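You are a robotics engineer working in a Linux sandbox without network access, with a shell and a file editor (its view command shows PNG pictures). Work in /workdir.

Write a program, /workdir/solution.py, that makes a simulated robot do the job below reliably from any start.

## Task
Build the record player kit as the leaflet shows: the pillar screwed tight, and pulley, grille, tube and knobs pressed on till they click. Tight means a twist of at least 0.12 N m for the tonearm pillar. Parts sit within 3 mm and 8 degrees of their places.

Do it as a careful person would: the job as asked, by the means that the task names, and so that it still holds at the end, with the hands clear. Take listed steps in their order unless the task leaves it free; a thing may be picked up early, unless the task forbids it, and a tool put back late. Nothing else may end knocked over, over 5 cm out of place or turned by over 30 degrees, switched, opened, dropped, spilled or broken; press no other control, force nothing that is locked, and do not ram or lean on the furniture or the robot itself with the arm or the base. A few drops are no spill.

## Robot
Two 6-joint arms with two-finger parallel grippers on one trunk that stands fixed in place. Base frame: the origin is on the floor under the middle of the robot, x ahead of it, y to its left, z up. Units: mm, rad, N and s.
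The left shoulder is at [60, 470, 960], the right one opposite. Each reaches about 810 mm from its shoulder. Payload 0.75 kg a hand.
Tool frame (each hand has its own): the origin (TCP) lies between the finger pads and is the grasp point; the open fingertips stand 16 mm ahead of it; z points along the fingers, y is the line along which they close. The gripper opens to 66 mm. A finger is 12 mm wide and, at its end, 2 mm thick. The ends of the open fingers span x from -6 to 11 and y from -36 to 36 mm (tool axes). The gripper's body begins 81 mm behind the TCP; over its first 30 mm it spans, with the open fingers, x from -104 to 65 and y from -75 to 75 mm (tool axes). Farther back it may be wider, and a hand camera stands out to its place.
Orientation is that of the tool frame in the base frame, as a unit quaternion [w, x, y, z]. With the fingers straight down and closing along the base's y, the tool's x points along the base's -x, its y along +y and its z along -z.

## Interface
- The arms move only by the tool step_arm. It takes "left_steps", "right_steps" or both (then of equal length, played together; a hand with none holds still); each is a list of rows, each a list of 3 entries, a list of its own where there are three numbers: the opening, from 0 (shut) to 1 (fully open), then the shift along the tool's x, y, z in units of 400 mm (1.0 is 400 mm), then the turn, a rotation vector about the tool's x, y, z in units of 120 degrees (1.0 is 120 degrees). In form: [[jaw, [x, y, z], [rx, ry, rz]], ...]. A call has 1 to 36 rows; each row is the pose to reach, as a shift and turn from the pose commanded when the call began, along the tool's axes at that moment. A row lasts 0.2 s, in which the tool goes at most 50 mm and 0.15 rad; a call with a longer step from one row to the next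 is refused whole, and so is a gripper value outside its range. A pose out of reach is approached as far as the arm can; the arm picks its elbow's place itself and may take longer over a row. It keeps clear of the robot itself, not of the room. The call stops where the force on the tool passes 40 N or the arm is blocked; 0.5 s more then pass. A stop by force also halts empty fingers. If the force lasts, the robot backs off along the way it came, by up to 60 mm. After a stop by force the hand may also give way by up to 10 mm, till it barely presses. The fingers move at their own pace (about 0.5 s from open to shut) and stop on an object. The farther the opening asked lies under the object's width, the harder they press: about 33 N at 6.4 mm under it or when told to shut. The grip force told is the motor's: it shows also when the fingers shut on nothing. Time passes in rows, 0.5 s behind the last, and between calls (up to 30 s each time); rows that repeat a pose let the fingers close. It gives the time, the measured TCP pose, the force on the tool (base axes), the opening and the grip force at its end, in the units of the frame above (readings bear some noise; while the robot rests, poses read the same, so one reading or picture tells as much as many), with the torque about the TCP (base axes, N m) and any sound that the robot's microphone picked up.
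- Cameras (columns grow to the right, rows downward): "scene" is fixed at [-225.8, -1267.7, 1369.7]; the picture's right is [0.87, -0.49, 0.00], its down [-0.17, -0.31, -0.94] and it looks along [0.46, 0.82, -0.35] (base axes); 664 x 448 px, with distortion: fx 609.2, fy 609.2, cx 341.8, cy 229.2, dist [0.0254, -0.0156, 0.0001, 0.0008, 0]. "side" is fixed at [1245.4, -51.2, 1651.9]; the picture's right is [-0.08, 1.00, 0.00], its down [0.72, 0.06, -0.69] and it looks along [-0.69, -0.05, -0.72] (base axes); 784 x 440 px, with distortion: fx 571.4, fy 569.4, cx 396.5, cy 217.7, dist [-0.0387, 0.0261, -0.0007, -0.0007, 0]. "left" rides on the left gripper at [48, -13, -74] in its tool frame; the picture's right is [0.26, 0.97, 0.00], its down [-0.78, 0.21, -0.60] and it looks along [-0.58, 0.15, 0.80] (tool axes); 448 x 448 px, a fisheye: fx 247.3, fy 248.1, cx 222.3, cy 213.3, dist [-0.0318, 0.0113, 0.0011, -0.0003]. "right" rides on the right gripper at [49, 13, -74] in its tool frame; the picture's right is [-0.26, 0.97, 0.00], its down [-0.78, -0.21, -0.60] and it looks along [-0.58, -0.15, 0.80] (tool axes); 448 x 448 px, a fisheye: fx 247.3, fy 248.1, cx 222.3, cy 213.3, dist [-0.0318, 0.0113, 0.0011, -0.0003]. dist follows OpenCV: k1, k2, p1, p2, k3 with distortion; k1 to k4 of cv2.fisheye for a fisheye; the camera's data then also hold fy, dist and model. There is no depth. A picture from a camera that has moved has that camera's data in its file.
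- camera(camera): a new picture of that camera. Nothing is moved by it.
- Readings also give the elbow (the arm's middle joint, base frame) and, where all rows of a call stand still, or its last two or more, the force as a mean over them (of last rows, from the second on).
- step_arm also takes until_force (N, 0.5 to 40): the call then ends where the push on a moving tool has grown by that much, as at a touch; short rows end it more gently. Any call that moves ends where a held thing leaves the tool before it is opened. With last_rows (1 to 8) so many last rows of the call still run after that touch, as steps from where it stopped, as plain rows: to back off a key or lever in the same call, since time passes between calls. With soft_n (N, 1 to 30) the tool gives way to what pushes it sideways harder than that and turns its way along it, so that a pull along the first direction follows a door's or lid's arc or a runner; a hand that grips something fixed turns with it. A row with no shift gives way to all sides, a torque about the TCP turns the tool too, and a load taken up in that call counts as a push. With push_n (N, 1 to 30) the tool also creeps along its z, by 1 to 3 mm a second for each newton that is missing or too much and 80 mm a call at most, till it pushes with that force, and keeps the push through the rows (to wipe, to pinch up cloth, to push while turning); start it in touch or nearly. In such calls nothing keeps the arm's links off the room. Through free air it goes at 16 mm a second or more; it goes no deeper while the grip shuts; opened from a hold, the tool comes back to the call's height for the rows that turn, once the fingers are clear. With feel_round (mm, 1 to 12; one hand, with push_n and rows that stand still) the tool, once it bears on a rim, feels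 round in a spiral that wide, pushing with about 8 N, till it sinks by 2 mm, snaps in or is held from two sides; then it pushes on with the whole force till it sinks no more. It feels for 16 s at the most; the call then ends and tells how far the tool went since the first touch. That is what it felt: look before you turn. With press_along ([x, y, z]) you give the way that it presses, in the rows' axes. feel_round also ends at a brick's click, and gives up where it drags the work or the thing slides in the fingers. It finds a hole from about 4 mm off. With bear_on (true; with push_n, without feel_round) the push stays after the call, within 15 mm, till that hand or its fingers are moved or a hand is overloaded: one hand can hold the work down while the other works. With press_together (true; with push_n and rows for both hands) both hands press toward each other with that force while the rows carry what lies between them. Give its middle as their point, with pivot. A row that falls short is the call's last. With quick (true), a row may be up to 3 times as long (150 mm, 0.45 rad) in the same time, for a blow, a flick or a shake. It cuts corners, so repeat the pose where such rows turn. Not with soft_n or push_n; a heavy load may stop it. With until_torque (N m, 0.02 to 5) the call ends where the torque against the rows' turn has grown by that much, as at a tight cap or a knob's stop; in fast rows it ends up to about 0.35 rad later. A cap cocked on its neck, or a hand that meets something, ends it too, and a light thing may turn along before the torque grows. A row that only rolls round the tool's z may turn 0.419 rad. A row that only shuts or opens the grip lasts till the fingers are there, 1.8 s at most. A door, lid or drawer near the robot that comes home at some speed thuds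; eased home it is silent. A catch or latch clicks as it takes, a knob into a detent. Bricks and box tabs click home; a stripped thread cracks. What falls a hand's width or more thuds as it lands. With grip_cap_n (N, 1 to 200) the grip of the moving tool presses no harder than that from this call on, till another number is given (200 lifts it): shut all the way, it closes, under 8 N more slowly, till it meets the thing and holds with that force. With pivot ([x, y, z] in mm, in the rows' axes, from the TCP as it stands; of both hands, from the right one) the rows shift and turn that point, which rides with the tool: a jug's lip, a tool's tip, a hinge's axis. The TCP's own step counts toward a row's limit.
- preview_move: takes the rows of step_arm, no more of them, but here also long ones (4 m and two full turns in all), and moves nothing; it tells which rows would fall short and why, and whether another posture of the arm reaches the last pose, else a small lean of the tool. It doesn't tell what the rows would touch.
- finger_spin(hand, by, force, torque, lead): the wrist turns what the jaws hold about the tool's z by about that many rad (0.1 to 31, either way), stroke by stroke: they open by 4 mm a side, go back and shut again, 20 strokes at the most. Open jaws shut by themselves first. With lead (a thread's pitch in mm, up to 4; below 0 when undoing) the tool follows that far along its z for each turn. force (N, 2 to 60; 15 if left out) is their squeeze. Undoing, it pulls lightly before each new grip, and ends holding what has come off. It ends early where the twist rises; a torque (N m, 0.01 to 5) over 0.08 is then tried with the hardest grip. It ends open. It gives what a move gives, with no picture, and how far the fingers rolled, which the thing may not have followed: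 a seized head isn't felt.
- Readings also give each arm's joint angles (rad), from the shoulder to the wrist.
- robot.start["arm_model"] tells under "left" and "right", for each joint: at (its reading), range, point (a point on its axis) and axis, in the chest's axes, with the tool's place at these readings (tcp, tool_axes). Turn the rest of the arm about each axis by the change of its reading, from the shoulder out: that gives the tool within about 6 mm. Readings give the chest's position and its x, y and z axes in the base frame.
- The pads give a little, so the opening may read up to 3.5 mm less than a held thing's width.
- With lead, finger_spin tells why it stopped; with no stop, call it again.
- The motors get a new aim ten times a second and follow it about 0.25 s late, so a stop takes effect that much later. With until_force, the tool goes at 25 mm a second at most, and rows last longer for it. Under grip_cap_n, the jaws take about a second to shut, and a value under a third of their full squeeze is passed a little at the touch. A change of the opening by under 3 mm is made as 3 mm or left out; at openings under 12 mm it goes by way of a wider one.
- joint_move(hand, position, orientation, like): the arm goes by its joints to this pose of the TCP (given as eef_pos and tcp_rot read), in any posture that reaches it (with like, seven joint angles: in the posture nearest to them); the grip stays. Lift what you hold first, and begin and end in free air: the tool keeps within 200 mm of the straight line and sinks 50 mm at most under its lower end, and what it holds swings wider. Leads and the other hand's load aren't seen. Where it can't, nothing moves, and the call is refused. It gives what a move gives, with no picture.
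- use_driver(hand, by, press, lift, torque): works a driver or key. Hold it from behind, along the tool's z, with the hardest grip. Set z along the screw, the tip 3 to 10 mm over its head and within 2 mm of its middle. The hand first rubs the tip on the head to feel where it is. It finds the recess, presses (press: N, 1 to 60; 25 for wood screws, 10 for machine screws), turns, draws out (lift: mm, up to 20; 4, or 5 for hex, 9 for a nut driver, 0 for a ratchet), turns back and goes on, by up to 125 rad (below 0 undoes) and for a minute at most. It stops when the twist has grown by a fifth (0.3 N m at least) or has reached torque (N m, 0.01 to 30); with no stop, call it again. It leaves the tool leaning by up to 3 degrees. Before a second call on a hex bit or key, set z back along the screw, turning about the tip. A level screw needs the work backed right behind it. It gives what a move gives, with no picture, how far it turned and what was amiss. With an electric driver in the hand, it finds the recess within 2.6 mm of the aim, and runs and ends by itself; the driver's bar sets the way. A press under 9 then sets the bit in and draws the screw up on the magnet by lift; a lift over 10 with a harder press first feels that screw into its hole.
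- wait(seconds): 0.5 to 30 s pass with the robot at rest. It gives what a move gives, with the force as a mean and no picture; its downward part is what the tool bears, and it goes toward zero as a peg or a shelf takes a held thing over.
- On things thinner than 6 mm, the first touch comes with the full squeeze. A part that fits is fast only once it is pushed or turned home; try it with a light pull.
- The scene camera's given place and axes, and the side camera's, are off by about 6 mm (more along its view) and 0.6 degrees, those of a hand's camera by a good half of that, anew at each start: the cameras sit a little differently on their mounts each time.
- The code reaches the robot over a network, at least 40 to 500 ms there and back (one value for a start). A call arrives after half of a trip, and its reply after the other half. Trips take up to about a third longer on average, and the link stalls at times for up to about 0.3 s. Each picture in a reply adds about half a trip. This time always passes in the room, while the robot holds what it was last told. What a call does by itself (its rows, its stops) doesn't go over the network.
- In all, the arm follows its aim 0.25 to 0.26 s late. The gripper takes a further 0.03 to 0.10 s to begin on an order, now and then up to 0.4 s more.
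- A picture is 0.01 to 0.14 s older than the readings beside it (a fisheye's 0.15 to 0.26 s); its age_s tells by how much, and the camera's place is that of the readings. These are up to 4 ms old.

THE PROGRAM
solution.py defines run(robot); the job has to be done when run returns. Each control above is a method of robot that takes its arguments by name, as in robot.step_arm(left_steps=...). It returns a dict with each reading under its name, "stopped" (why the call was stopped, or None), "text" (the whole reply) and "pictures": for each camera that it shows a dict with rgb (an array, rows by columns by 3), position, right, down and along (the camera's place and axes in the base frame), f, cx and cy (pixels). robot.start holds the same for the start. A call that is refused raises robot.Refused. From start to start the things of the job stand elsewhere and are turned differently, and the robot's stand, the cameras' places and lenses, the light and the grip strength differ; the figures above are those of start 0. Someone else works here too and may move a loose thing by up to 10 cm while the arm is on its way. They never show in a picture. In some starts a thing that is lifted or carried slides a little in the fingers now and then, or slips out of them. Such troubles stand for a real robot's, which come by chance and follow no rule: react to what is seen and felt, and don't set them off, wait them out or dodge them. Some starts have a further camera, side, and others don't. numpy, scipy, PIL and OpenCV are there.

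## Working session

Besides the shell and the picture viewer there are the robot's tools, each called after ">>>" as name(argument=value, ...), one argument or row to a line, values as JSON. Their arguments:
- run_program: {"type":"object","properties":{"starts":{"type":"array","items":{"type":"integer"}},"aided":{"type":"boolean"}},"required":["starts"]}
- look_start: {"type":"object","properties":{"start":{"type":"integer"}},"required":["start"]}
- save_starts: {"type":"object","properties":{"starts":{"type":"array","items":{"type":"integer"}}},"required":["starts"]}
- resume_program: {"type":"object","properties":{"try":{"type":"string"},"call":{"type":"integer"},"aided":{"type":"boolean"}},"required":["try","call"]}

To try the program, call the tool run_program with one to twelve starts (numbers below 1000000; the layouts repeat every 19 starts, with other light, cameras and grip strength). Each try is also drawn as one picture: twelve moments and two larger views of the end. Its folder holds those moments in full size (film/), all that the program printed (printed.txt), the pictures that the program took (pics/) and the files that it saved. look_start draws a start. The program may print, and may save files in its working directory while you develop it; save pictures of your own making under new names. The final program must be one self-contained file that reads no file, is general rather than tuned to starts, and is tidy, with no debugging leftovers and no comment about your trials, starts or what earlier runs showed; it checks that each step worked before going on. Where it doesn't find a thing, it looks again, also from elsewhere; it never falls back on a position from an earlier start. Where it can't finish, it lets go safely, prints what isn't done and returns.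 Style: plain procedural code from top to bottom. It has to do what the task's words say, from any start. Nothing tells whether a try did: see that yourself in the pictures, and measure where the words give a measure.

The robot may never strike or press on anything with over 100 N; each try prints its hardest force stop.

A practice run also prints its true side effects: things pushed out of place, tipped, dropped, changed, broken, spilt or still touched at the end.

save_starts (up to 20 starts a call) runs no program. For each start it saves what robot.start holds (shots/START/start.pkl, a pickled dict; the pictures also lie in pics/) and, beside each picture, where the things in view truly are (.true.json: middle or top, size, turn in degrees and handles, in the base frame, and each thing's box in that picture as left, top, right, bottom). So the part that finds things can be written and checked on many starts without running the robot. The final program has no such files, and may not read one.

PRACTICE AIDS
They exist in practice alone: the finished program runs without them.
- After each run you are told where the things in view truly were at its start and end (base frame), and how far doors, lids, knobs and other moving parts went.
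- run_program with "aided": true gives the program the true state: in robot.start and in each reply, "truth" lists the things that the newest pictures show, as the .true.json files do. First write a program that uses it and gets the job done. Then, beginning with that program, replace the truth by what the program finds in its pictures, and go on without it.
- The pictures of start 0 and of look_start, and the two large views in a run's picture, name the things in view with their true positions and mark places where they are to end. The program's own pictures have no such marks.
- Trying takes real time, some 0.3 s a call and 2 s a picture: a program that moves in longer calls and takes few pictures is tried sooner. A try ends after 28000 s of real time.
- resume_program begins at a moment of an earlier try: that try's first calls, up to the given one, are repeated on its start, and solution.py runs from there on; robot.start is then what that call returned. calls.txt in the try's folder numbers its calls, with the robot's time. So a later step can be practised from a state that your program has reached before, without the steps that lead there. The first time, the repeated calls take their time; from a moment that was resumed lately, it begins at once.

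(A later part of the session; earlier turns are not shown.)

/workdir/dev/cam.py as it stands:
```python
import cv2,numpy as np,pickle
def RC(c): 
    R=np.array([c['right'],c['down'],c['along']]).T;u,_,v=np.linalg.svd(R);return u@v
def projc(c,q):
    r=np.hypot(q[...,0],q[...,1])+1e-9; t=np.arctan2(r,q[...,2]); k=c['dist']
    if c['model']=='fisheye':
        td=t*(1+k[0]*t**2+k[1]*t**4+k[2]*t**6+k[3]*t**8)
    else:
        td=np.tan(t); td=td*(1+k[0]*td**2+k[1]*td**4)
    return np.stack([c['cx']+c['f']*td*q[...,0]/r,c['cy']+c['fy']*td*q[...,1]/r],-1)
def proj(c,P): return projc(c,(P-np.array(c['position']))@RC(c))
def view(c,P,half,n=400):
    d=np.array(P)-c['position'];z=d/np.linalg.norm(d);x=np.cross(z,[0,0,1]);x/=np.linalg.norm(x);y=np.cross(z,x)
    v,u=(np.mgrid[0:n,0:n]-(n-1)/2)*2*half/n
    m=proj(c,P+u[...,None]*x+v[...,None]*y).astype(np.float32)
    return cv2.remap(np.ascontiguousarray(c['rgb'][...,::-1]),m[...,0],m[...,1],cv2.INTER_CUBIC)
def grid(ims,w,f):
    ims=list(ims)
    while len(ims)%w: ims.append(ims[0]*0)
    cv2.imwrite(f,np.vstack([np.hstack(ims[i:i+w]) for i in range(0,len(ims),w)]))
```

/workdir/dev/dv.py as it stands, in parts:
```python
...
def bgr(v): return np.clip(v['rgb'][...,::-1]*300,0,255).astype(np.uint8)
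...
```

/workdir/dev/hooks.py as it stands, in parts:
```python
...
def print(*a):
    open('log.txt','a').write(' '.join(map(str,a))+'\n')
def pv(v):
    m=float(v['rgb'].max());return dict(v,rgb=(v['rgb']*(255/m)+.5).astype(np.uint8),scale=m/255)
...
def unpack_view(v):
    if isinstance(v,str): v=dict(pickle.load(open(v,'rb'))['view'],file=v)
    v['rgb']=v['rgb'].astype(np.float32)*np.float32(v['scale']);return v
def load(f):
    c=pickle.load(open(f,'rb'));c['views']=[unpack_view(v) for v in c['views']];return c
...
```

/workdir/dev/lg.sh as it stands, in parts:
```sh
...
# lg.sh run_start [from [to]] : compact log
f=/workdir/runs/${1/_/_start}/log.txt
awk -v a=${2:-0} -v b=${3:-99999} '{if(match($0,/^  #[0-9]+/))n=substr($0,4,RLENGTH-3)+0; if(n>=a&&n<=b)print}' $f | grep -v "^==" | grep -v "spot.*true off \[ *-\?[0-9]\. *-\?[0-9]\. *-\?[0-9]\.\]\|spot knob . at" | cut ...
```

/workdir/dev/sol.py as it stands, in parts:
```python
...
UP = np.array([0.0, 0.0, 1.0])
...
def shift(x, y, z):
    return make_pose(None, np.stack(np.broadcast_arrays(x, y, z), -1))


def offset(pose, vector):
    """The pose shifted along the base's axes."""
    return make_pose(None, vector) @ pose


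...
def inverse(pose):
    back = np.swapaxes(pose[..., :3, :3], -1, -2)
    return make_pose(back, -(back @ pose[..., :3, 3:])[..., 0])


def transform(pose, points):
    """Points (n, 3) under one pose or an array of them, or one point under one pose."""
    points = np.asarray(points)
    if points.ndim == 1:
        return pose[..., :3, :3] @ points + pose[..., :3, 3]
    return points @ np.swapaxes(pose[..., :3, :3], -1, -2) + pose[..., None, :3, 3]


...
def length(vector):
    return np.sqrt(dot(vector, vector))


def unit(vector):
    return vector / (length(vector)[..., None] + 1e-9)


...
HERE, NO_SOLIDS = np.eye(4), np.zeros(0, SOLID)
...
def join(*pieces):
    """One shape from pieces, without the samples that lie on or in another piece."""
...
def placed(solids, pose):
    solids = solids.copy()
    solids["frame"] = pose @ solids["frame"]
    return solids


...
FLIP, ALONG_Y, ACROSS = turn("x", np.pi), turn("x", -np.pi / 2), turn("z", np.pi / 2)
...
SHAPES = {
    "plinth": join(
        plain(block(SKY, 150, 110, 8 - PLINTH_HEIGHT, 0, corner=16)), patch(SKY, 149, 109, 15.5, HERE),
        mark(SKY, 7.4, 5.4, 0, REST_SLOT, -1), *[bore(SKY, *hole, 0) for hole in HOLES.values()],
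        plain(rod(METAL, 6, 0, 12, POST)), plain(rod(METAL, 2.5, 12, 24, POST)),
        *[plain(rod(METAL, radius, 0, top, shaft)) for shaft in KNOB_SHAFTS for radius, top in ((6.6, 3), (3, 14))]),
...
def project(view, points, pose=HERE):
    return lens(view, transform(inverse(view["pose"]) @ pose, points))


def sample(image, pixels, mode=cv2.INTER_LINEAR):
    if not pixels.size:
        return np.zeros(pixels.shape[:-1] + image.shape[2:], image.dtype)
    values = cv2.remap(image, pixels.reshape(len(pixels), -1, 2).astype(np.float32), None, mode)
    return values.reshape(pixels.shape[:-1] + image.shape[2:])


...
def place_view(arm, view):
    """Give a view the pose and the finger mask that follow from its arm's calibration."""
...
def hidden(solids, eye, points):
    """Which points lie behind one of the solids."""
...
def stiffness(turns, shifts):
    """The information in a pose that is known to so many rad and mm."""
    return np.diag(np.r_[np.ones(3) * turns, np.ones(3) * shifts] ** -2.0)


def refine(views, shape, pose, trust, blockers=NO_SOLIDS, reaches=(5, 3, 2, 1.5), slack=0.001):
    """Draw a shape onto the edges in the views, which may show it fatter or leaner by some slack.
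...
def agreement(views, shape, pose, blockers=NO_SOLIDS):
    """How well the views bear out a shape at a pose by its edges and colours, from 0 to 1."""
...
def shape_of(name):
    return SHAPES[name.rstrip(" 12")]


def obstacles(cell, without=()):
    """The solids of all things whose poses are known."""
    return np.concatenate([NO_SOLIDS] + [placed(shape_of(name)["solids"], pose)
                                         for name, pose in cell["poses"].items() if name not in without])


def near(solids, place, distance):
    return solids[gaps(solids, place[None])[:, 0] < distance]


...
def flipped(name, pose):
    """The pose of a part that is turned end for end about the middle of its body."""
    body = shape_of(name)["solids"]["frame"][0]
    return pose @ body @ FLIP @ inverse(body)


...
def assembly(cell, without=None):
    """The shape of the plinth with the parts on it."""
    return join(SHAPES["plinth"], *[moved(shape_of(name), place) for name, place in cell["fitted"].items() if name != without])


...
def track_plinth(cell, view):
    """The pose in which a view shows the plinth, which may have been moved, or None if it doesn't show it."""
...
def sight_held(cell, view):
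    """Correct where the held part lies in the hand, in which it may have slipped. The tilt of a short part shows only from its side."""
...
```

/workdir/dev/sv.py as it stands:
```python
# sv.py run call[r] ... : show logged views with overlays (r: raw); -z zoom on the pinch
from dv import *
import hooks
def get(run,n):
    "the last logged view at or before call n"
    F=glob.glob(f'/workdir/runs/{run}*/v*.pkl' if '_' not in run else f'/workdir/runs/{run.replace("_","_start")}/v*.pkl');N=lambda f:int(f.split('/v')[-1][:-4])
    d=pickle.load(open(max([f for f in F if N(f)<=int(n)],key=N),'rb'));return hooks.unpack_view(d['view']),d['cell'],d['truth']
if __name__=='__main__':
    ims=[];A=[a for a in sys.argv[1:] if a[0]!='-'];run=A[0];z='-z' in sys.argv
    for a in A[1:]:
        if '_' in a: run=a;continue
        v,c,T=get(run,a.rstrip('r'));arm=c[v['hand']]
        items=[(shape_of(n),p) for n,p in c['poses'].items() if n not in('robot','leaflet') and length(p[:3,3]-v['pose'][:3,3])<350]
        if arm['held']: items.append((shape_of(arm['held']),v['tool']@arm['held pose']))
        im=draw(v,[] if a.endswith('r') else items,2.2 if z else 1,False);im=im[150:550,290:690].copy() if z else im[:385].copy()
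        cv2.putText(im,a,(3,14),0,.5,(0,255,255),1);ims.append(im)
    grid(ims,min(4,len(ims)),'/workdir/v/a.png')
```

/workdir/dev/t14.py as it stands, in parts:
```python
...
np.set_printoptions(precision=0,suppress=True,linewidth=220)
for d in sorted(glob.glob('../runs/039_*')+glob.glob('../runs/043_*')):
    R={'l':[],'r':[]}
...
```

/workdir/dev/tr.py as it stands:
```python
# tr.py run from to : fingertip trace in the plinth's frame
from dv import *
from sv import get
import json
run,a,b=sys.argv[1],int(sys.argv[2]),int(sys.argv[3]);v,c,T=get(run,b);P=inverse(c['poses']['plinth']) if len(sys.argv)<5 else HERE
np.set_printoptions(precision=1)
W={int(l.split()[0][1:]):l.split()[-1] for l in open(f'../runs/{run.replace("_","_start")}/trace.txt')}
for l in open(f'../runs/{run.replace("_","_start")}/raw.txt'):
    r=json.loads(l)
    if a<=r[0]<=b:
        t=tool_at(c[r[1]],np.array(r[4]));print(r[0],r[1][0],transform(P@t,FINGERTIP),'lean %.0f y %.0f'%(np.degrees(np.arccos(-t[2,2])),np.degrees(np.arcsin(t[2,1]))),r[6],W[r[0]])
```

```bash
cd /workdir/dev && rm -f ../v/a.png; OMP_NUM_THREADS=1 python3 sv.py 044_1918 343r 732 1393r 044_5718 153 525 529r 558 555r; cat ../src/30_vision.py
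```

```text
# ---------------------------------------------------------------- pictures

TABLE_COLOUR = np.array([0.502, 0.57, 0.545], np.float32)
FIELD = np.stack(np.meshgrid(np.arange(200, 800, 4.0), np.arange(-600, 680, 4.0), [TABLE + 14], indexing="ij"), -1)[:, :, 0]


def lens(view, local):
    """The pixels of points that are given in the camera's frame."""
    radial = length(local[..., :2]) + 1e-9
    angle = np.arctan2(radial, local[..., 2])
    scale = angle * np.polyval(view["bend"], angle ** 2) / radial
    return (local[..., :2] * scale[..., None] * view["focal"] + view["centre"]).astype(np.float32)


def project(view, points, pose=HERE):
    return lens(view, transform(inverse(view["pose"]) @ pose, points))


def sample(image, pixels, mode=cv2.INTER_LINEAR):
    if not pixels.size:
        return np.zeros(pixels.shape[:-1] + image.shape[2:], image.dtype)
    values = cv2.remap(image, pixels.reshape(len(pixels), -1, 2).astype(np.float32), None, mode)
    return values.reshape(pixels.shape[:-1] + image.shape[2:])


def make_view(arm, picture):
    """A hand camera's picture with its pose, the pixels that the hand leaves free, and colours balanced on the table.
    What is burnt out stays white."""
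    tool = make_pose((camera_pose(picture) @ inverse(arm["given_mount"]))[:3, :3], arm["read"][:3, 3])
    view = {"hand": arm["hand"], "joints": solve_joints(inverse(arm["shoulder"]) @ tool), "width": arm["width"],
            "focal": np.array([picture["f"], picture["fy"]]), "centre": np.array([picture["cx"], picture["cy"]]),
            "bend": np.r_[picture["dist"][::-1], 1.0]}
    place_view(arm, view)
    rgb = picture["rgb"].astype(np.float32)
    pixels = project(view, FIELD[::3, ::3])
    colours = sample(cv2.blur(rgb, (5, 5)), pixels)
    gains = TABLE_COLOUR / (colours[(sample(view["free"], pixels) > 0) & (colours.max(-1) < 250)] + 1)
    if "tint" not in arm:
        greenness = np.minimum(gains[:, 0], gains[:, 2]) / gains[:, 1]
        arm["tint"] = np.median((gains / gains[:, 1:2])[greenness > np.median(greenness)], 0)
    table = np.abs(gains / gains[:, 1:2] - arm["tint"]).max(1) < 0.04
    if table.sum() > 50:
        arm["gain"] = np.percentile(gains[table, 1], 40)
    burnt = np.maximum(rgb - 240, 0) / 15
    view["rgb"] = np.float32(arm["gain"] * (rgb * arm["tint"] + burnt * (280 * arm["tint"].max() - 255 * arm["tint"])))
    return view


def place_view(arm, view):
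    """Give a view the pose and the finger mask that follow from its arm's calibration."""
    view["tool"] = tool_at(arm, view["joints"])
    view["pose"] = view["tool"] @ arm["mount"]
    free = np.zeros((448, 448), np.uint8)
    cv2.circle(free, tuple(int(v) for v in view["centre"]), 247, 1, -1)
    free[385:] = 0
    for finger in project(view, finger_sections(np.linspace(15.5, -75, 13), view["width"]), view["tool"]):
        for ends in zip(finger, finger[1:]):
            cv2.fillConvexPoly(free, cv2.convexHull(np.vstack(ends).round().astype(np.int32)), 0)
    view["free"] = cv2.erode(free, np.ones((5, 5)), borderValue=0)


def likeness(colours, finish, glare=1.0):
    """How well colours suit a finish, from 0 to 1."""
    if not colours.size:
        return np.zeros(colours.shape[:-1])
    hsv = cv2.cvtColor(np.maximum(colours, 0).reshape(1, -1, 3), cv2.COLOR_RGB2HSV).reshape(colours.shape)
    hue, saturation, value = np.moveaxis(hsv, -1, 0)
    saturation = saturation * np.minimum(value / 0.3, 1)
    own_hue, spread, pale, vivid, dim, bright, credit = np.moveaxis(LOOKS[finish], -1, 0)
    toward, aside = saturation * np.cos(np.radians(hue - own_hue)), saturation * np.sin(np.radians(hue - own_hue))
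    misses = ((np.abs(aside) - 0.025) / (0.03 + np.radians(spread) * np.abs(toward)) - 0.5,
              np.maximum((pale - toward) / (0.04 + 0.4 * np.abs(pale)), (toward - vivid) / (0.04 + 0.4 * vivid)),
              np.maximum(dim - value, value - bright) / 0.1)
    white = np.clip((colours.min(-1) - 0.56) / 0.06, 0, 1)
    return np.maximum(np.prod([np.clip(1 - miss, 0, 1) for miss in misses], 0), glare * credit * white)


def hidden(solids, eye, points):
    """Which points lie behind one of the solids."""
    frames = inverse(solids["frame"])
    start = transform(frames, points + 1.5 * unit(eye - points))
    ray = transform(frames, np.atleast_2d(eye)) - start + 1e-9
    half = solids["half"][:, None] - 0.25
    enter = np.maximum(((-np.sign(ray) * half - start) / ray).max(-1), 0)
    leave = np.minimum(((np.sign(ray) * half - start) / ray).min(-1), 1)
    nearest = np.clip(-dot(start[..., :2], ray[..., :2]) / dot(ray[..., :2], ray[..., :2]), enter, leave)
    return ((enter < leave) & (gaps_within(solids, start + nearest[..., None] * ray) < -0.2)).any(0)


def facing(table, eye):
    """Which samples of a shape face the eye (one or an array of eyes), and which lie on its silhouette."""
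    sight = eye[..., None, :] - table["point"]
    if table.dtype == SKIN:
        front = dot(unit(sight), table["out"]) > 0.3
        return front, front
    one, other = dot(sight, table["face"]) > 0, dot(sight, table["other face"]) > 0
    return (one != other) | (one & other & table["sharp"]), one != other


def in_sight(view, shape, kind, pose, blockers):
    """The edge or skin samples that a view shows, whether they lie on the silhouette, and their pixels."""
    eye = transform(inverse(pose), view["pose"][:3, 3])
    front, contour = facing(shape[kind], eye)
    table, contour = shape[kind][front], contour[front]
    pixels = project(view, table["point"], pose)
    seen = sample(view["free"], pixels, cv2.INTER_NEAREST) > 0
    solids = opaque(np.concatenate([shape["solids"], placed(blockers, inverse(pose))]))
    seen[seen] = ~hidden(solids, eye, table["point"][seen])
    return table[seen], contour[seen], pixels[seen], eye


# ---------------------------------------------------------------- fitting shapes to pictures

def edge_clues(view, shape, pose, blockers, reach, swell=0.0):
    """For each edge sample in sight: how a twist or a swelling of the shape moves it across itself (pixels),
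    its worth, and the offsets and strengths of the picture's edges within reach of it."""
    edges, contour, pixels, eye = in_sight(view, shape, "edges", pose, blockers)
    across = unit(np.cross(edges["point"] - eye, edges["along"]))
    across *= np.sign(dot(across, edges["out"]))[:, None]
    along = unit(project(view, edges["point"] + 0.3 * edges["along"], pose) - pixels)
    normal = along[:, ::-1] * [1, -1]
    gain = dot(project(view, edges["point"] + 0.3 * across, pose) - pixels, normal) / 0.3
    normal *= np.sign(gain)[:, None]
    steps = np.arange(-reach - 2.5, reach + 2.6, 0.5)
    lines = pixels[:, None] + (steps + swell * np.abs(gain)[:, None])[..., None] * normal[:, None]
    one, other = (sample(view["rgb"], lines + side * along[:, None], cv2.INTER_CUBIC) for side in (-0.75, 0.75))
    colours = (one + other) / 2
    light = np.where((edges["finish"] == METAL)[:, None, None], colours, colours ** 2)
    slope = length(light[:, 5:-3] - light[:, 3:-5] + light[:, 6:-2] - light[:, 2:-6])
    contrast = np.maximum(length(colours[:, 7:-1] - colours[:, 1:-7]) - length(one - other)[:, 4:-4], 0)
    contrast /= 0.05 + 0.15 * colours[:, 4:-4].max(-1)
    like = likeness(colours, edges["finish"][:, None])
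    inside = like[:, :-8]
    suits = np.where(contour[:, None], 0.2 + 0.35 * inside + 0.45 * np.clip(inside - like[:, 8:], 0, 1), 0.6)
    free = sample(view["free"], lines, cv2.INTER_NEAREST)[:, 4:-4]
    before, peak, after = slope[:, :-2], slope[:, 1:-1], slope[:, 2:]
    strength = (peak >= before) * (peak > after) * (suits * free * contrast ** 2 / (1 + contrast ** 2))[:, 1:-1]
    offsets = steps[5:-5] + 0.25 * np.clip((after - before) / np.maximum(2 * peak - before - after, 1e-6), -1, 1)
    jut = dot(across, edges["out"])
    offsets += (np.abs(gain) * edges["bevel"] * np.where(contour, jut - 1, 0.3 * jut))[:, None]
    moves = np.c_[np.cross(edges["point"], across), across, np.ones(len(edges))] * np.abs(gain)[:, None]
    return moves, np.where(contour, 1.0, 0.4), offsets, strength


def stiffness(turns, shifts):
    """The information in a pose that is known to so many rad and mm."""
    return np.diag(np.r_[np.ones(3) * turns, np.ones(3) * shifts] ** -2.0)


def refine(views, shape, pose, trust, blockers=NO_SOLIDS, reaches=(5, 3, 2, 1.5), slack=0.001):
    """Draw a shape onto the edges in the views, which may show it fatter or leaner by some slack.
    Gives its pose and the information that they hold on it."""
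    start, swell, trust = pose, 0.0, block_diag(trust, slack ** -2)
    for reach in reaches:
        moves, worth, offsets, strength = map(np.concatenate, zip(*[edge_clues(view, shape, pose, blockers, reach, swell) for view in views]))
        rows, change, strayed = np.arange(len(moves)), np.zeros(7), np.r_[to_twist(inverse(start) @ pose), swell]
        for spread in reach * np.array([0.7, 0.6, 0.5, 0.4, 0.35]):
            pull = strength / (1 + ((offsets - (moves @ change)[:, None]) / spread) ** 2) ** 1.5
            best = pull.argmax(1)
            weighted = moves.T * (worth * pull[rows, best] / spread ** 2)
            information = weighted @ moves
            change = np.linalg.solve(information + trust, weighted @ offsets[rows, best] - trust @ strayed)
        pose, swell = pose @ from_twist(change), swell + change[6]
    return pose, information[:6, :6]


def agreement(views, shape, pose, blockers=NO_SOLIDS):
    """How well the views bear out a shape at a pose by its edges and colours, from 0 to 1."""
    found, sought, alike, tried = 0.0, 5.0, 0.0, 1.0
    for view in views:
        _, worth, offsets, strength = edge_clues(view, shape, pose, blockers, 2)
        found += worth @ (strength * np.exp(-0.5 * offsets ** 2)).max(1)
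        sought += worth.sum()
        skin, _, pixels, _ = in_sight(view, shape, "skin", pose, blockers)
        alike += likeness(sample(view["rgb"], pixels), skin["finish"]).sum()
        tried += len(skin)
    return found / sought * alike / tried


def floor_maps(view, centre, count, grain, finishes):
    """A view laid onto a level grid: its edges in eight directions and its likeness to some finishes.
    Each map is zero where the view tells nothing."""
    steps = np.arange(-2 * count, 2 * count + 1) * grain / 2
    pixels = project(view, centre + np.stack(np.broadcast_arrays(steps[:, None], steps, 0), -1))
    colours = cv2.GaussianBlur(sample(view["rgb"], pixels), (3, 3), 0.6)
    by_x, by_y = np.gradient(colours, axis=(0, 1))
    cosine, sine = dot(by_x, by_x) - dot(by_y, by_y), 2 * dot(by_x, by_y)
    size = np.hypot(cosine, sine) + 0.04 ** 2
    maps = [cv2.dilate(np.maximum(cosine * c + sine * s, 0) ** 2 / size ** 2, np.ones((3, 3)))[::2, ::2] - 0.25
            for c, s, _ in level(np.arange(8) * np.pi / 4).tolist()]
    maps += [likeness(colours[::2, ::2], finish) - 0.6 for finish in finishes]
    return np.array(maps, np.float32) * sample(view["free"], pixels[::2, ::2], cv2.INTER_NEAREST)


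def search(views, shape, poses, span, grain, count):
    """Slide a shape in each of these poses over the views, up to span sideways. Gives the best few poses."""
    centre = transform(poses, shape["hull"].mean(0)).mean(0)
    slide = int(span / grain)
    extent = slide + int(1.6 * length(shape["hull"] - shape["hull"].mean(0)).max() / grain) + 4
    finishes = np.unique(shape["skin"]["finish"])
    scores = np.zeros((len(poses), 2 * slide + 1, 2 * slide + 1))
    for view in views:
        maps = floor_maps(view, centre, extent, grain, finishes)
        windows = np.lib.stride_tricks.sliding_window_view(maps, scores.shape[1:], (1, 2))
        eye = view["pose"][:3, 3]
        eyes = transform(inverse(poses), eye)
        for table in (shape["edges"], shape["skin"]):
            which, index = np.nonzero(facing(table, eyes)[1])
            seen = ~hidden(opaque(shape["solids"]), eyes[which], table["point"][index])
            which, shown = which[seen], table[index[seen]]
            rays = dot(poses[which, :3, :3], shown["point"][:, None]) + poses[which, :3, 3] - eye
            spots = (eye - centre + rays * (centre[2] - eye[2]) / rays[:, 2:])[:, :2]
            cells = np.clip(np.round(spots / grain).astype(int) + extent - slide, 0, 2 * (extent - slide))
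            if table.dtype == EDGE:
                across = np.cross(rays, dot(poses[which, :3, :3], shown["along"][:, None]))
                layers = np.round(heading(across) * 8 / np.pi).astype(int) % 8
            else:
                layers = 8 + np.searchsorted(finishes, shown["finish"])
            for rows in np.split(np.arange(len(which)), np.flatnonzero(np.diff(which)) + 1):
                scores[which[rows[:1]]] += windows[layers[rows], cells[rows, 0], cells[rows, 1]].sum(0) / (len(rows) + 1)
    scores = scores.reshape(len(poses), -1)
    x, y = np.array(np.divmod(scores.argmax(1), 2 * slide + 1)) - slide
    best = []
    for pose in (shift(x * grain, y * grain, 0) @ poses)[np.argsort(-scores.max(1))]:
        if len(best) < count and all(np.sum(pose[:3, :3] * other[:3, :3]) < 2.75 for other in best):
            best.append(pose)
    return best
```

View /workdir/v/a.png

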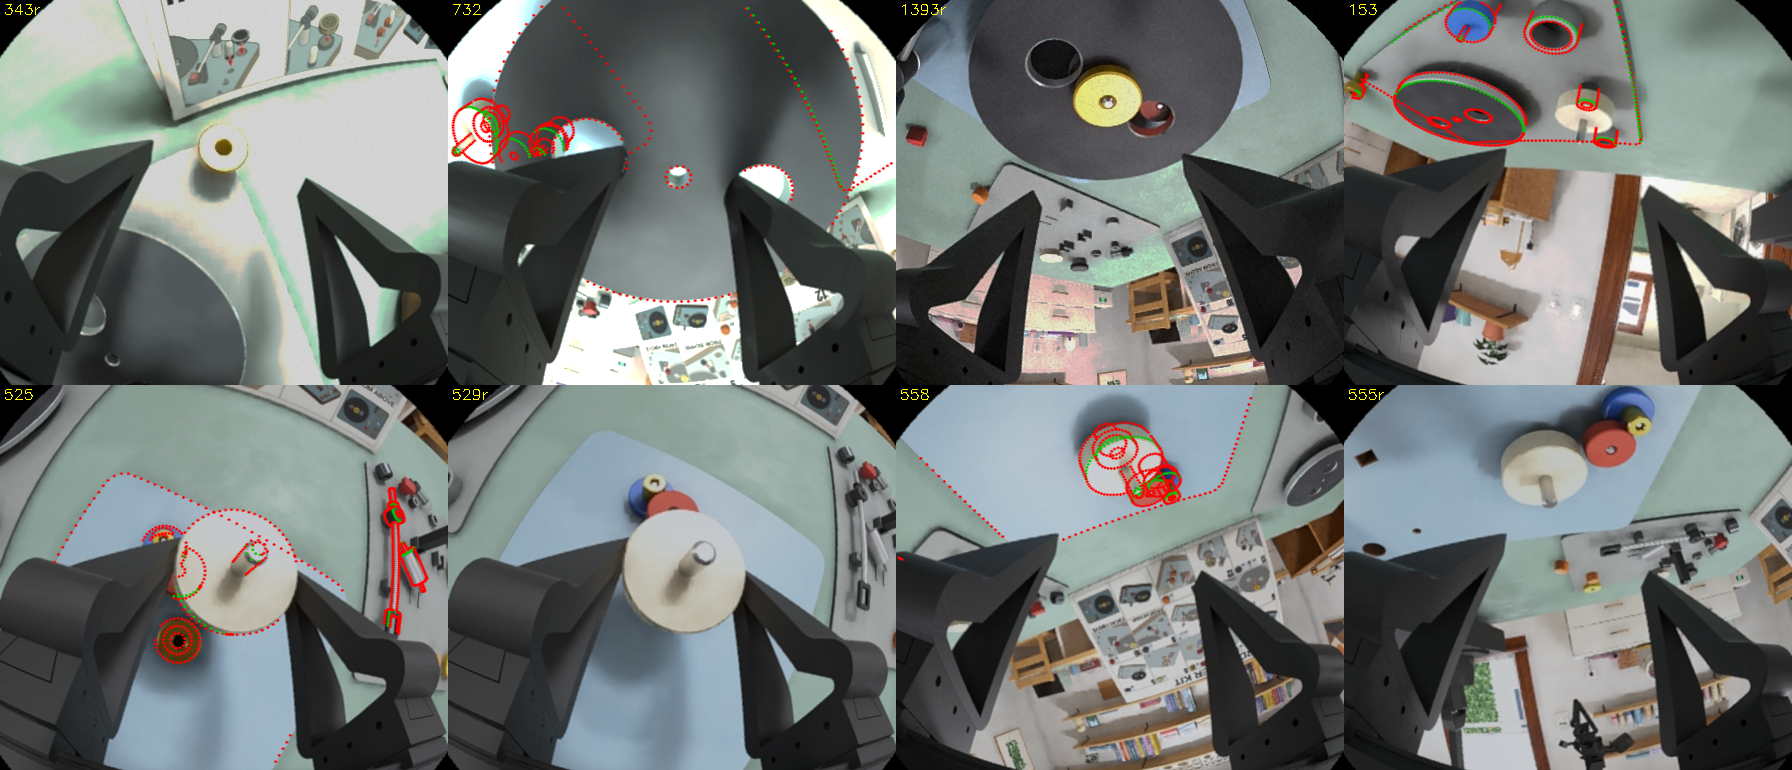

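```bash
cd /workdir/dev && python3 tr.py 044_1918 1350 1392 base | awk '$2=="l"' | cut -c1-90; cat > t16.py <<'E'
from dv import *
from sv import get
import re
np.set_printoptions(precision=2)
def tipscore(name,views,pose,bl):
    edges=SHAPES[name]["edges"];h=edges["point"][:,2]
    tips=dict(SHAPES[name],edges=edges[(h<h.min()+3)|(h>h.max()-3.5)])
    return [agreement(views,tips,w,bl) for w in(pose,flipped(name,pose))]
for name in('hub','pillar'):
  o=[]
  for d in sorted(glob.glob('../runs/039_*')+glob.glob('../runs/04[34]_*')):
    run=d.split('/')[-1].replace('start','');cur=None;r=[]
    for l in open(d+'/log.txt'):
        m=re.match(r'  #(\d+) plan_pick (\w+)',l)
        if m: cur=m[2]
        m=re.match(r'  #(\d+) held .* tilt (\d+)/(\d+)',l)
        if m and cur==name and int(m[2])<30:
            v,c,T=get(run,m[1]);sight_held(c,v);p=v['tool']@c[v['hand']]['held pose']
            r.append('%.0f/%.0f'%tuple(100*np.array(tipscore(name,[v],p,NO_SOLIDS)))+('!' if int(m[3])>90 else ''))
    o.append(run[1:]+' '+' '.join(r))
  print(name,'; '.join(o))
E
OMP_NUM_THREADS=1 python3 t16.py
```

```text
1352 l [284.2 -86.7 858.2] lean 46 y -0 [-1.2, -5.9, -5.8] 0.0
1353 l [284.1 -86.8 858.5] lean 46 y -0 [-1.3, -4.0, -6.5] 0.0
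1354 l [273.  -88.  884.6] lean 45 y -2 [-1.3, -7.7, -15.3] 0.0
1355 l [273.5 -87.4 884.7] lean 45 y -1 [-1.5, -27.8, -10.0] 0.0
hub 39_1918 ; 39_5700 16/13 18/14; 39_5701 32/16 36/20; 39_5702 20/10 20/12; 39_5703 29/24 32/22; 39_5704 9/4 10/6; 39_5705 ; 39_5706 29/14 33/17; 39_5707 22/11 21/10; 39_5709 18/10 14/10; 39_5713 25/17 16/16 22/17; 39_5716 13/11 29/10; 43_5708 16/9 15/11; 43_5710 17/8 24/6; 43_5711 16/6 15/4; 43_5712 23/20 22/21; 43_5714 21/9 26/14; 43_5715 19/21 37/23; 43_5717 21/12 17/11; 43_5718 25/14 25/17; 44_1918 18/11 14/8; 44_5700 6/12 8/12; 44_5701 34/19 32/14; 44_5702 21/9 23/13; 44_5703 23/14 24/18; 44_5704 11/5 14/5; 44_5705 16/11 16/14; 44_5706 11/8 15/12; 44_5716 10/11 12/13; 44_5718 17/14! 18/16!
pillar 39_1918 ; 39_5700 8/9 11/8; 39_5701 13/8 10/9; 39_5702 12/6 12/6; 39_5703 7/5 5/7 0/2; 39_5704 11/5 11/3 13/9; 39_5705 ; 39_5706 ; 39_5707 13/5 11/2; 39_5709 6/15 15/14 9/10 20/10; 39_5713 3/2 10/6; 39_5716 9/10 10/11; 43_5708 3/8 10/8; 43_5710 9/7 10/9; 43_5711 6/8 8/7; 43_5712 12/9 11/10; 43_5714 4/13 11/10; 43_5715 5/4 11/5; 43_5717 16/4 8/5; 43_5718 ; 44_1918 16/6 14/7; 44_5700 20/14 16/9; 44_5701 4/6 6/6; 44_5702 14/4 12/7; 44_5703 9/8 9/8; 44_5704 9/3 10/4; 44_5705 14/11 12/10; 44_5706 18/6 19/5; 44_5716 8/12 11/7; 44_5718 16/6 18/6
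```

```bash
cd /workdir/dev && cat > t17.py <<'E'
from dv import *
from sv import get
import re,hooks
# collect inspect views (plinth frame) of hub and pillar
D={'hub':[],'pillar':[]}
for d in sorted(glob.glob('../runs/039_*')+glob.glob('../runs/04[34]_*')):
    run=d.split('/')[-1].replace('start','');N=sorted(int(f.split('/v')[-1][:-4]) for f in glob.glob(d+'/v*.pkl'));seen=set()
    for l in open(d+'/log.txt'):
        m=re.match(r'  #(\d+) inspect (hub|pillar) 0.* tilt (\d+)',l)
        if m and m[2] not in seen:
            seen.add(m[2]);V=[];name=m[2]
            for n in [n for n in N if n<=int(m[1])][-3:]:
                v,c,T=get(run,n);p=track_plinth(c,v)
                if p is not None: V.append(dict(v,pose=inverse(p)@v['pose']))
            others=assembly(c,name)['solids']
            p=refine(V,shape_of(name),offset(c['fitted'][name],3*UP*(name=='pillar')),stiffness(0.04,2),others,slack=.3)[0]
            D[name].append((run,int(m[3]),[hooks.pv(v) for v in V],p,others))
pickle.dump(D,open('ends.pkl','wb'))
E
OMP_NUM_THREADS=1 python3 t17.py; cat > t18.py <<'E'
from dv import *
import hooks
D=pickle.load(open('ends.pkl','rb'))
def strip(v,pose,z0,z1,w=8,s=3):
    eye=transform(inverse(pose),v['pose'][:3,3]);side=unit(np.cross(UP,eye))
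    P=np.arange(z1,z0,-1/s)[:,None,None]*UP+np.arange(-w,w,1/s)[:,None]*side
    return cv2.remap(bgr(v),project(v,P,pose),None,cv2.INTER_CUBIC)
ims=[]
for name,z in(('hub',(8,50)),('pillar',(28,70))):
  for run,t,V,p,o in D[name][-16:]:
    im=np.hstack([strip(hooks.unpack_view(v),p,*z) for v in V]);im[:,-2:]=0
    for zz in((40,36) if name=='hub' else (58,54.5)): im[int((z[1]-zz)*3),::6]=(0,0,255)
    cv2.putText(im,run[1:],(2,10),0,.35,(255,255,255),1);ims.append(im)
grid(ims,8,'/workdir/v/a.png')
E
rm -f ../v/a.png; OMP_NUM_THREADS=1 python3 t18.py
```

```text
(no output)
```

View /workdir/v/a.png

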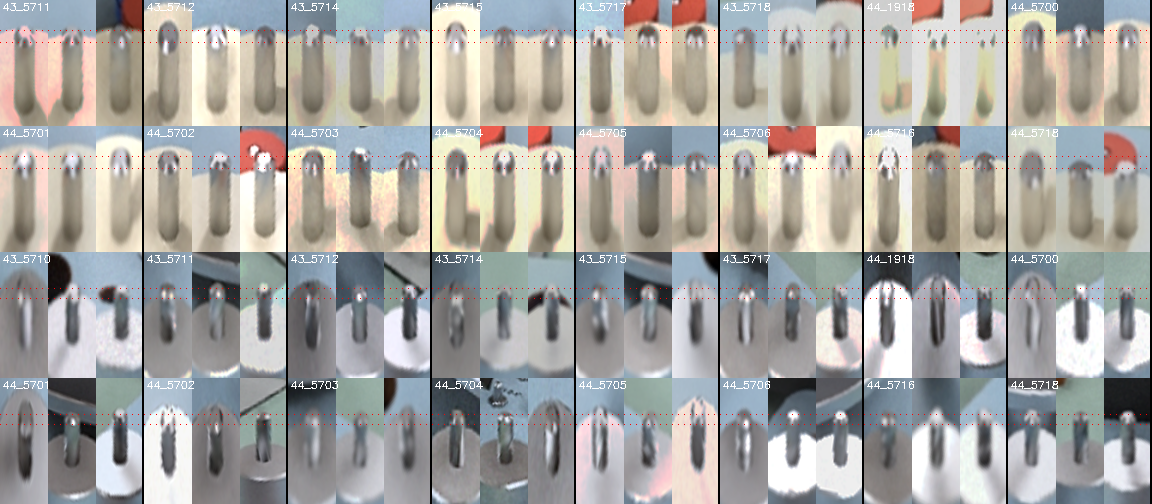

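```bash
cd /workdir/dev && grep -n "def examine" -A42 sol.py; cat > t19.py <<'E'
from dv import *
from sv import get
import re,hooks
from t3 import truth_of
D={'hub':[],'pillar':[]};H={'hub':[],'pillar':[]}
for d in sorted(glob.glob('../runs/039_*')+glob.glob('../runs/04[34]_*')):
    run=d.split('/')[-1].replace('start','');N=sorted(int(f.split('/v')[-1][:-4]) for f in glob.glob(d+'/v*.pkl'));last={};cur=None
    for l in open(d+'/log.txt'):
        m=re.match(r'  #(\d+) examine (hub|pillar) (\S+) ends (\S+) (\S+)',l)
        if m: last[m[2]]=int(m[1])
        m=re.match(r'  #(\d+) spot (hub|pillar) at',l)
        if m and last.get(m[2])==int(m[1]):
            name=m[2];later=[n for n in N if n>int(m[1])]
            if not later: continue
            _,c,T=get(run,later[0]);V=[]
            if name not in c['poses']: continue
            for n in [n for n in N if n<=int(m[1])][-4:]:
                v=get(run,n)[0];place_view(c[v['hand']],v);V.append(hooks.pv(v))
            D[name].append((run,180*(run=='044_5718' and name=='hub'),V,c['poses'][name],near(obstacles(c,(name,)),c['poses'][name][:3,3],120)))
        m=re.match(r'  #(\d+) plan_pick (\w+)',l)
        if m: cur=m[2]
        m=re.match(r'  #(\d+) held .* tilt (\d+)/(\d+)',l)
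        if m and cur in H and int(m[2])<30:
            v,c,T=get(run,m[1]);sight_held(c,v);H[cur].append((run,int(m[3]),[hooks.pv(v)],v['tool']@c[v['hand']]['held pose'],NO_SOLIDS))
pickle.dump(D,open('ends2.pkl','wb'));pickle.dump(H,open('ends3.pkl','wb'))
E
OMP_NUM_THREADS=1 python3 t19.py
```

```text
1300:def examine(cell, name, pose):
1301-    """Look closely at what seems to be a part, and at the hub and the pillar broadside. Gives its score and pose."""
1302-    place = middle(name, pose)
1303-    sides = ring_round(0 * UP, 1) @ pose[:3, :3].T if name in TWO_ENDED else ring_round(1.2 * UP, 1)
1304-    views = look_over(cell, nearest_hand(cell, place), ring_round(place, radius_of(name)), 4, sides)
1305-    if not views:
1306-        return 0.0, pose
1307-    poses = [pose, find_at(cell, name, views, place)[1]]
1308-    return polish(cell, name, views, best_of(cell, name, views, [pose for pose in poses if pose is not None])[1])
1309-
1310-
1311-def spot(cell, name, views, least):
1312-    """Note where some views show a part, if they do so with some least score."""
1313-    best, found = least, None
1314-    for score, pose in candidates(cell, name, views)[:3]:
1315-        if best < CLEAR and (found is None or score > best / 2):
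1316-            score, pose = examine(cell, name, pose) if score < CLEAR or name in TWO_ENDED else (score, pose)
1317-            best, found = (score, pose) if score > best else (best, found)
1318-    if found is not None:
1319-        if name in KNOBS:
1320-            found = right_way_round(name, views, found, obstacles(cell))
1321-        hull = transform(found, shape_of(name)["hull"])
1322-        found = offset(found, np.clip((floor_at(cell, hull) - hull[:, 2]).max(), 0, 1.5) * UP)
1323-        cell["poses"][name] = flipped(name, found) if name in EVEN_ENDED and found[2, 2] < 0 else found
1324-
1325-
1326-# ---------------------------------------------------------------- planning grasps
1327-
1328-PINCH_DEPTHS = {7: 0, 11.5: 0.15, 14: 0.7, 15.5: 2}     # tool z at which a part may be pinched, and how poor that is
1329-SPARE = 9.0                                              # by how much the fingers open beyond a part's width
1330-STANDOFF = 45.0                                          # how far the tool stands back before it reaches for a part
1331-REGRASP = 2.5                                            # what it costs to put a part down and take it anew
1332-TOP_HEAVY = ("hub", "rest", "pillar", "cartridge", "tube")    # parts that don't stand upright on the table
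1333-WEBS = np.array([(-78.5, -16.9, 0.624, 36), (-136, -36, 0, 31), (141, 72, 0, 24), (112, 101, np.pi / 2, 24)])
1334-WEB_SPAN = 44.0    # the plinth is held by a web beside a hole: its place, the heading across it, and its width
1335-
1336-
1337-def spins_of(name, seated=False):
1338-    """The turns about its own axis that make no difference to a part."""
1339-    count = 24 if KIT[name]["round"] or (seated and name == "platter") else 1 if name == "tonearm" else 2
1340-    return turn("z", np.arange(count) * 2 * np.pi / count)
1341-
1342-
```

```bash
cd /workdir/dev && cat > t20.py <<'E'
from dv import *
import hooks
PINS={'hub':(8,28,28,4.0),'pillar':(21.5,33,34,2.5)}
def pin_proof(name,views,pose,blockers,floor=0.05,gapw=1.0,mode=0):
    mid,flat,ball,r=PINS[name];proof=0
    for view,(end,sign) in itertools.product(views,((pose@shift(0,0,mid),1),(pose@shift(0,0,mid)@FLIP,-1))):
        sight=transform(inverse(end),view['pose'][:3,3])-flat*UP
        across=np.cross(UP,unit(sight));sine=length(across)
        short,long=flat+(r-0.7)*np.sqrt(1-sine**2)/sine,ball+r/sine
        heights=np.array([short-1.2/sine,(short+long)/2,long+1.2/sine])[:,None]+np.array([-.4,0,.4])
        P=heights[...,None,None]*UP+np.array([-r-2,r+2,-.4*r,0,.4*r])[:,None]*unit(across)
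        px=project(view,P,end)
        if sine>0.5 and sample(view['free'],px).all() and not hidden(np.concatenate([blockers,placed(SHAPES[name]['solids'][:1],pose)]),view['pose'][:3,3],transform(end,P.reshape(-1,3)+r*unit(sight))).any():
            c=sample(view['rgb'],px)
            if mode==0: k=length(c[:,:,2:]-c[:,:,:2].mean(2,keepdims=True)).mean((1,2))
            else: k=length(c[:,:,2:,None]-np.stack([c[:,:,0],c[:,:,1],c[:,:,:2].mean(2)],2)[:,:,None]).min(-1).mean((1,2))
            a,b,e=k
            proof+=sign*min(sine**2*150/length(sight),1)*np.clip((2*b-a-e)/(max(a,b)+floor),-1,1)
    return proof
if __name__=='__main__':
 for f in('ends2','ends','ends3'):
  D=pickle.load(open(f+'.pkl','rb'))
  for name in D:
    X=[(run,t,[hooks.unpack_view(v) for v in V],p,o) for run,t,V,p,o in D[name]]
    for mode in(0,1):
      R=[(pin_proof(name,V,p,o,mode=mode),t>90,run) for run,t,V,p,o in X]
      print(f,name,mode,'wrong',[round(float(r[0]),2) for r in R if r[1]],'right',np.sort([r[0] for r in R if not r[1]])[:7],'med %.2f'%np.median([r[0] for r in R]),len(R),[r[2] for r in sorted(R)[:3]])
E
OMP_NUM_THREADS=1 python3 t20.py
```

```text
ends2 hub 0 wrong [1.2] right [-0.3 -0.1 -0.  -0.   0.1  0.1  0.6] med 1.51 32 ['043_5712', '044_5702', '043_5708']
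ends2 hub 1 wrong [0.99] right [-0.  -0.  -0.   0.2  0.2  0.3  0.4] med 1.39 32 ['044_5701', '039_1918', '043_5708']
ends2 pillar 0 wrong [] right [0.  0.2 0.9 1.1 1.3 1.3 1.3] med 2.45 34 ['043_5708', '043_5714', '043_5710']
ends2 pillar 1 wrong [] right [0.  0.1 0.5 1.  1.  1.3 1.4] med 2.05 34 ['043_5708', '043_5714', '039_5705']
ends hub 0 wrong [-0.8] right [-0.9 -0.5 -0.5 -0.4 -0.2  0.   0.1] med 0.50 28 ['044_1918', '044_5718', '044_5704']
ends hub 1 wrong [-1.33] right [-0.9 -0.5 -0.4 -0.4 -0.1 -0.1 -0. ] med 0.51 28 ['044_5718', '044_1918', '043_5711']
ends pillar 0 wrong [] right [-0.5 -0.4 -0.4 -0.3 -0.1 -0.1 -0.1] med 0.35 26 ['043_5714', '044_5701', '043_5712']
ends pillar 1 wrong [] right [-0.7 -0.6 -0.4 -0.3 -0.2 -0.1 -0.1] med 0.32 26 ['044_5701', '043_5712', '044_1918']
ends3 hub 0 wrong [0.0, 0.0] right [-1.  -0.7 -0.5 -0.5 -0.4 -0.4 -0.4] med 0.00 57 ['039_5709', '039_5716', '044_5706']
ends3 hub 1 wrong [0.0, 0.0] right [-1.  -0.7 -0.6 -0.5 -0.5 -0.4 -0.3] med 0.00 57 ['039_5709', '039_5716', '044_5706']
ends3 pillar 0 wrong [] right [-0.8 -0.7 -0.6 -0.6 -0.6 -0.4 -0.4] med 0.00 56 ['039_5703', '043_5714', '044_5701']
ends3 pillar 1 wrong [] right [-0.7 -0.6 -0.6 -0.4 -0.4 -0.3 -0.2] med 0.00 56 ['039_5703', '044_5716', '039_5704']
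```

```bash
cd /workdir/dev && grep "hub" ../runs/044_start5718/log.txt | head -5 | cut -c1-160; cat > t21.py <<'E'
from dv import *
import hooks
from t18 import strip
D=pickle.load(open('ends2.pkl','rb'));ims=[]
for run,t,V,p,o in D['hub']:
    if run in('044_5718','043_5718','043_5712','044_5702','043_5708','043_5711'):
        im=np.hstack([strip(hooks.unpack_view(v),p,-32,48,12,3) for v in V]);im[:,-2:]=0
        for zz in(40,36,16,0,-20,-24): im[int((48-zz)*3),::6]=(0,0,255)
        cv2.putText(im,run[1:]+' t%d'%np.degrees(np.arccos(p[2,2])),(2,10),0,.35,(255,0,0),1);ims.append(im)
grid(ims,3,'/workdir/v/a.png')
E
OMP_NUM_THREADS=1 python3 t21.py; grep -n "def polish" -A16 sol.py
```

```text
  #153 examine hub 0.40 ends 0.13 0.23
  #153 spot hub at [450. 282. 774.] t180 true off [-1.  5.  3.] t0
  #475 plan_pick hub left w50/50 pitch 135 lean 45 cost 5.4 at [450. 282. 774.] t180 true off [-1.  5.  3.] t0
== hub: call 506, clock 854, cpu 128, real 1249
  #506 plan_pick hub left w50/50 pitch 45 lean 45 cost 1.5 at [296. 216. 765.] t90 true off [-2.  7. 39.] t90
1098:def polish(cell, name, views, pose):
1099-    """Jog a fit that may have caught on a shadow or a highlight. Gives the best score and pose."""
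1100-    shape, centre = shape_of(name), shift(*middle(name, HERE))
1101-    others = near(obstacles(cell, (name,)), middle(name, pose), 150)
1102-    sizes = np.abs(shape["hull"] - centre[:3, 3]).max(0)
1103-    spread = np.r_[np.minimum(7 / np.maximum(np.roll(sizes, 1), np.roll(sizes, 2)), 0.3), 2.5, 2.5, 2.5]
1104-    score = judge(cell, name, views, pose)
1105-    for _ in range(16):
1106-        guess = pose @ centre @ from_twist(cell["dice"].normal(0, spread)) @ inverse(centre)
1107-        score, pose = best_of(cell, name, views, [pose, refine(views, shape, guess, stiffness(0.3, 8), others, (6, 4, 3, 2, 1.5))[0]])
1108-    return score, right_way_round(name, views, pose, others)
1109-
1110-
1111-def candidates(cell, name, views):
1112-    """Poses that a part may have anywhere in the views, with their scores, the best first."""
1113-    found, enough = [], 0.0
1114-    for place, heat in itertools.islice(likely_places(cell, name, views), 10):
```

View /workdir/v/a.png

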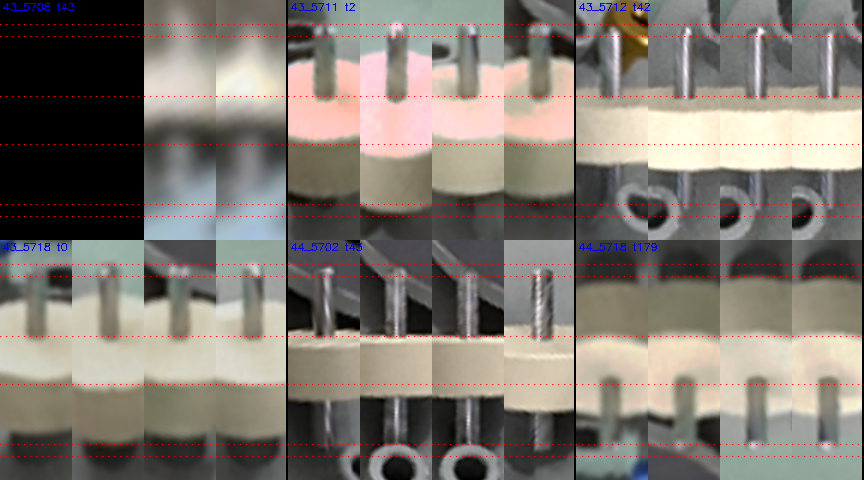

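```bash
cd /workdir && python3 - <<'E'
import glob,json,collections
R=collections.defaultdict(dict)
for f in glob.glob('shots/*/**/*.true.json',recursive=True):
    s=int(f.split('/')[1]);T=json.load(open(f));T=T if isinstance(T,list) else T.get('things',T)
    for t in T:
        for n in('hub','pillar','pulley','tonearm'):
            if t['name'].endswith(n): R[n][s%19]=(t.get('tilt'),int(t['centre'][2]))
for n in R: print(n,sorted(R[n].items()))
E
```

```text
hub [(0, (44, 770)), (1, (56, 765)), (2, (44, 770)), (3, (43, 770)), (4, (90, 765)), (5, (44, 770)), (6, (44, 770)), (7, (134, 762)), (8, (44, 770)), (9, (0, 777)), (10, (2, 777)), (11, (4, 777)), (12, (44, 770)), (13, (0, 776)), (14, (43, 764)), (15, (55, 766)), (16, (43, 770)), (17, (44, 770)), (18, (0, 777))]
tonearm [(0, (0, 764)), (1, (0, 764)), (2, (0, 764)), (3, (0, 764)), (4, (0, 764)), (5, (0, 764)), (6, (0, 764)), (7, (0, 764)), (8, (17, 755)), (9, (0, 764)), (10, (0, 764)), (11, (0, 764)), (12, (0, 764)), (13, (0, 764)), (14, (0, 764)), (15, (0, 764)), (16, (0, 764)), (17, (36, 757)), (18, (0, 764))]
pulley [(0, (0, 753)), (1, (0, 747)), (2, (0, 753)), (3, (0, 753)), (4, (0, 747)), (5, (0, 747)), (6, (90, 747)), (7, (0, 753)), (8, (0, 753)), (9, (0, 753)), (10, (0, 753)), (11, (0, 753)), (12, (0, 753)), (13, (0, 753)), (14, (0, 747)), (15, (0, 747)), (16, (90, 747)), (17, (0, 753)), (18, (0, 753))]
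pillar [(0, (90, 757)), (1, (90, 757)), (2, (90, 751)), (3, (90, 751)), (4, (79, 770)), (5, (90, 757)), (6, (90, 757)), (7, (90, 757)), (8, (90, 757)), (9, (90, 752)), (10, (90, 751)), (11, (90, 757)), (12, (90, 751)), (13, (90, 757)), (14, (81, 755)), (15, (90, 757)), (16, (90, 757)), (17, (90, 758)), (18, (90, 757))]
```

```bash
cd /workdir/dev && cat > t22.py <<'E'
from t20 import *
def tipscore(name,views,pose,bl):
    edges=SHAPES[name]["edges"];h=edges["point"][:,2]
    tips=dict(SHAPES[name],edges=edges[(h<h.min()+3)|(h>h.max()-3.5)])
    return [agreement(views,tips,w,bl) for w in(pose,flipped(name,pose))]
D=pickle.load(open('ends2.pkl','rb'))
for name in D:
    R=[]
    for run,t,V,p,o in D[name]:
        V=[hooks.unpack_view(v) for v in V];a,b=tipscore(name,V,p,o)
        R.append((round(float(np.log((a+.01)/(b+.01))),2),round(float(pin_proof(name,V,p,o,mode=1)),1),int(np.degrees(np.arccos(p[2,2]))),run[1:]))
    print(name,sorted(R)[:14])
E
OMP_NUM_THREADS=1 python3 t22.py
```

```text
hub [(-0.45, -0.0, 55, '44_5701'), (-0.14, 2.4, 43, '44_5706'), (-0.04, 0.8, 0, '43_5718'), (-0.01, 0.7, 0, '39_5713'), (0.11, 0.3, 2, '43_5711'), (0.12, 2.3, 43, '39_5706'), (0.15, 2.2, 43, '39_5713'), (0.19, -0.0, 135, '39_1918'), (0.2, 0.4, 42, '43_5717'), (0.23, 0.2, 42, '39_5703'), (0.28, 1.0, 0, '39_5709'), (0.37, -0.0, 43, '43_5708'), (0.37, 0.5, 42, '43_5712'), (0.44, 0.2, 43, '44_5702')]
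pillar [(-0.39, 0.5, 92, '39_5705'), (0.0, 0.0, 91, '43_5708'), (0.05, 4.8, 78, '39_5704'), (0.19, 1.3, 89, '44_5700'), (0.36, 3.6, 77, '44_5704'), (0.4, 1.0, 89, '39_5702'), (0.5, 1.5, 91, '44_5705'), (0.59, 1.9, 90, '39_5700'), (0.6, 1.7, 89, '43_5710'), (0.62, 2.8, 91, '43_5715'), (0.7, 2.1, 89, '39_5706'), (0.73, 0.1, 87, '43_5714'), (0.84, 2.6, 89, '43_5717'), (0.85, 1.9, 89, '44_5705')]
```

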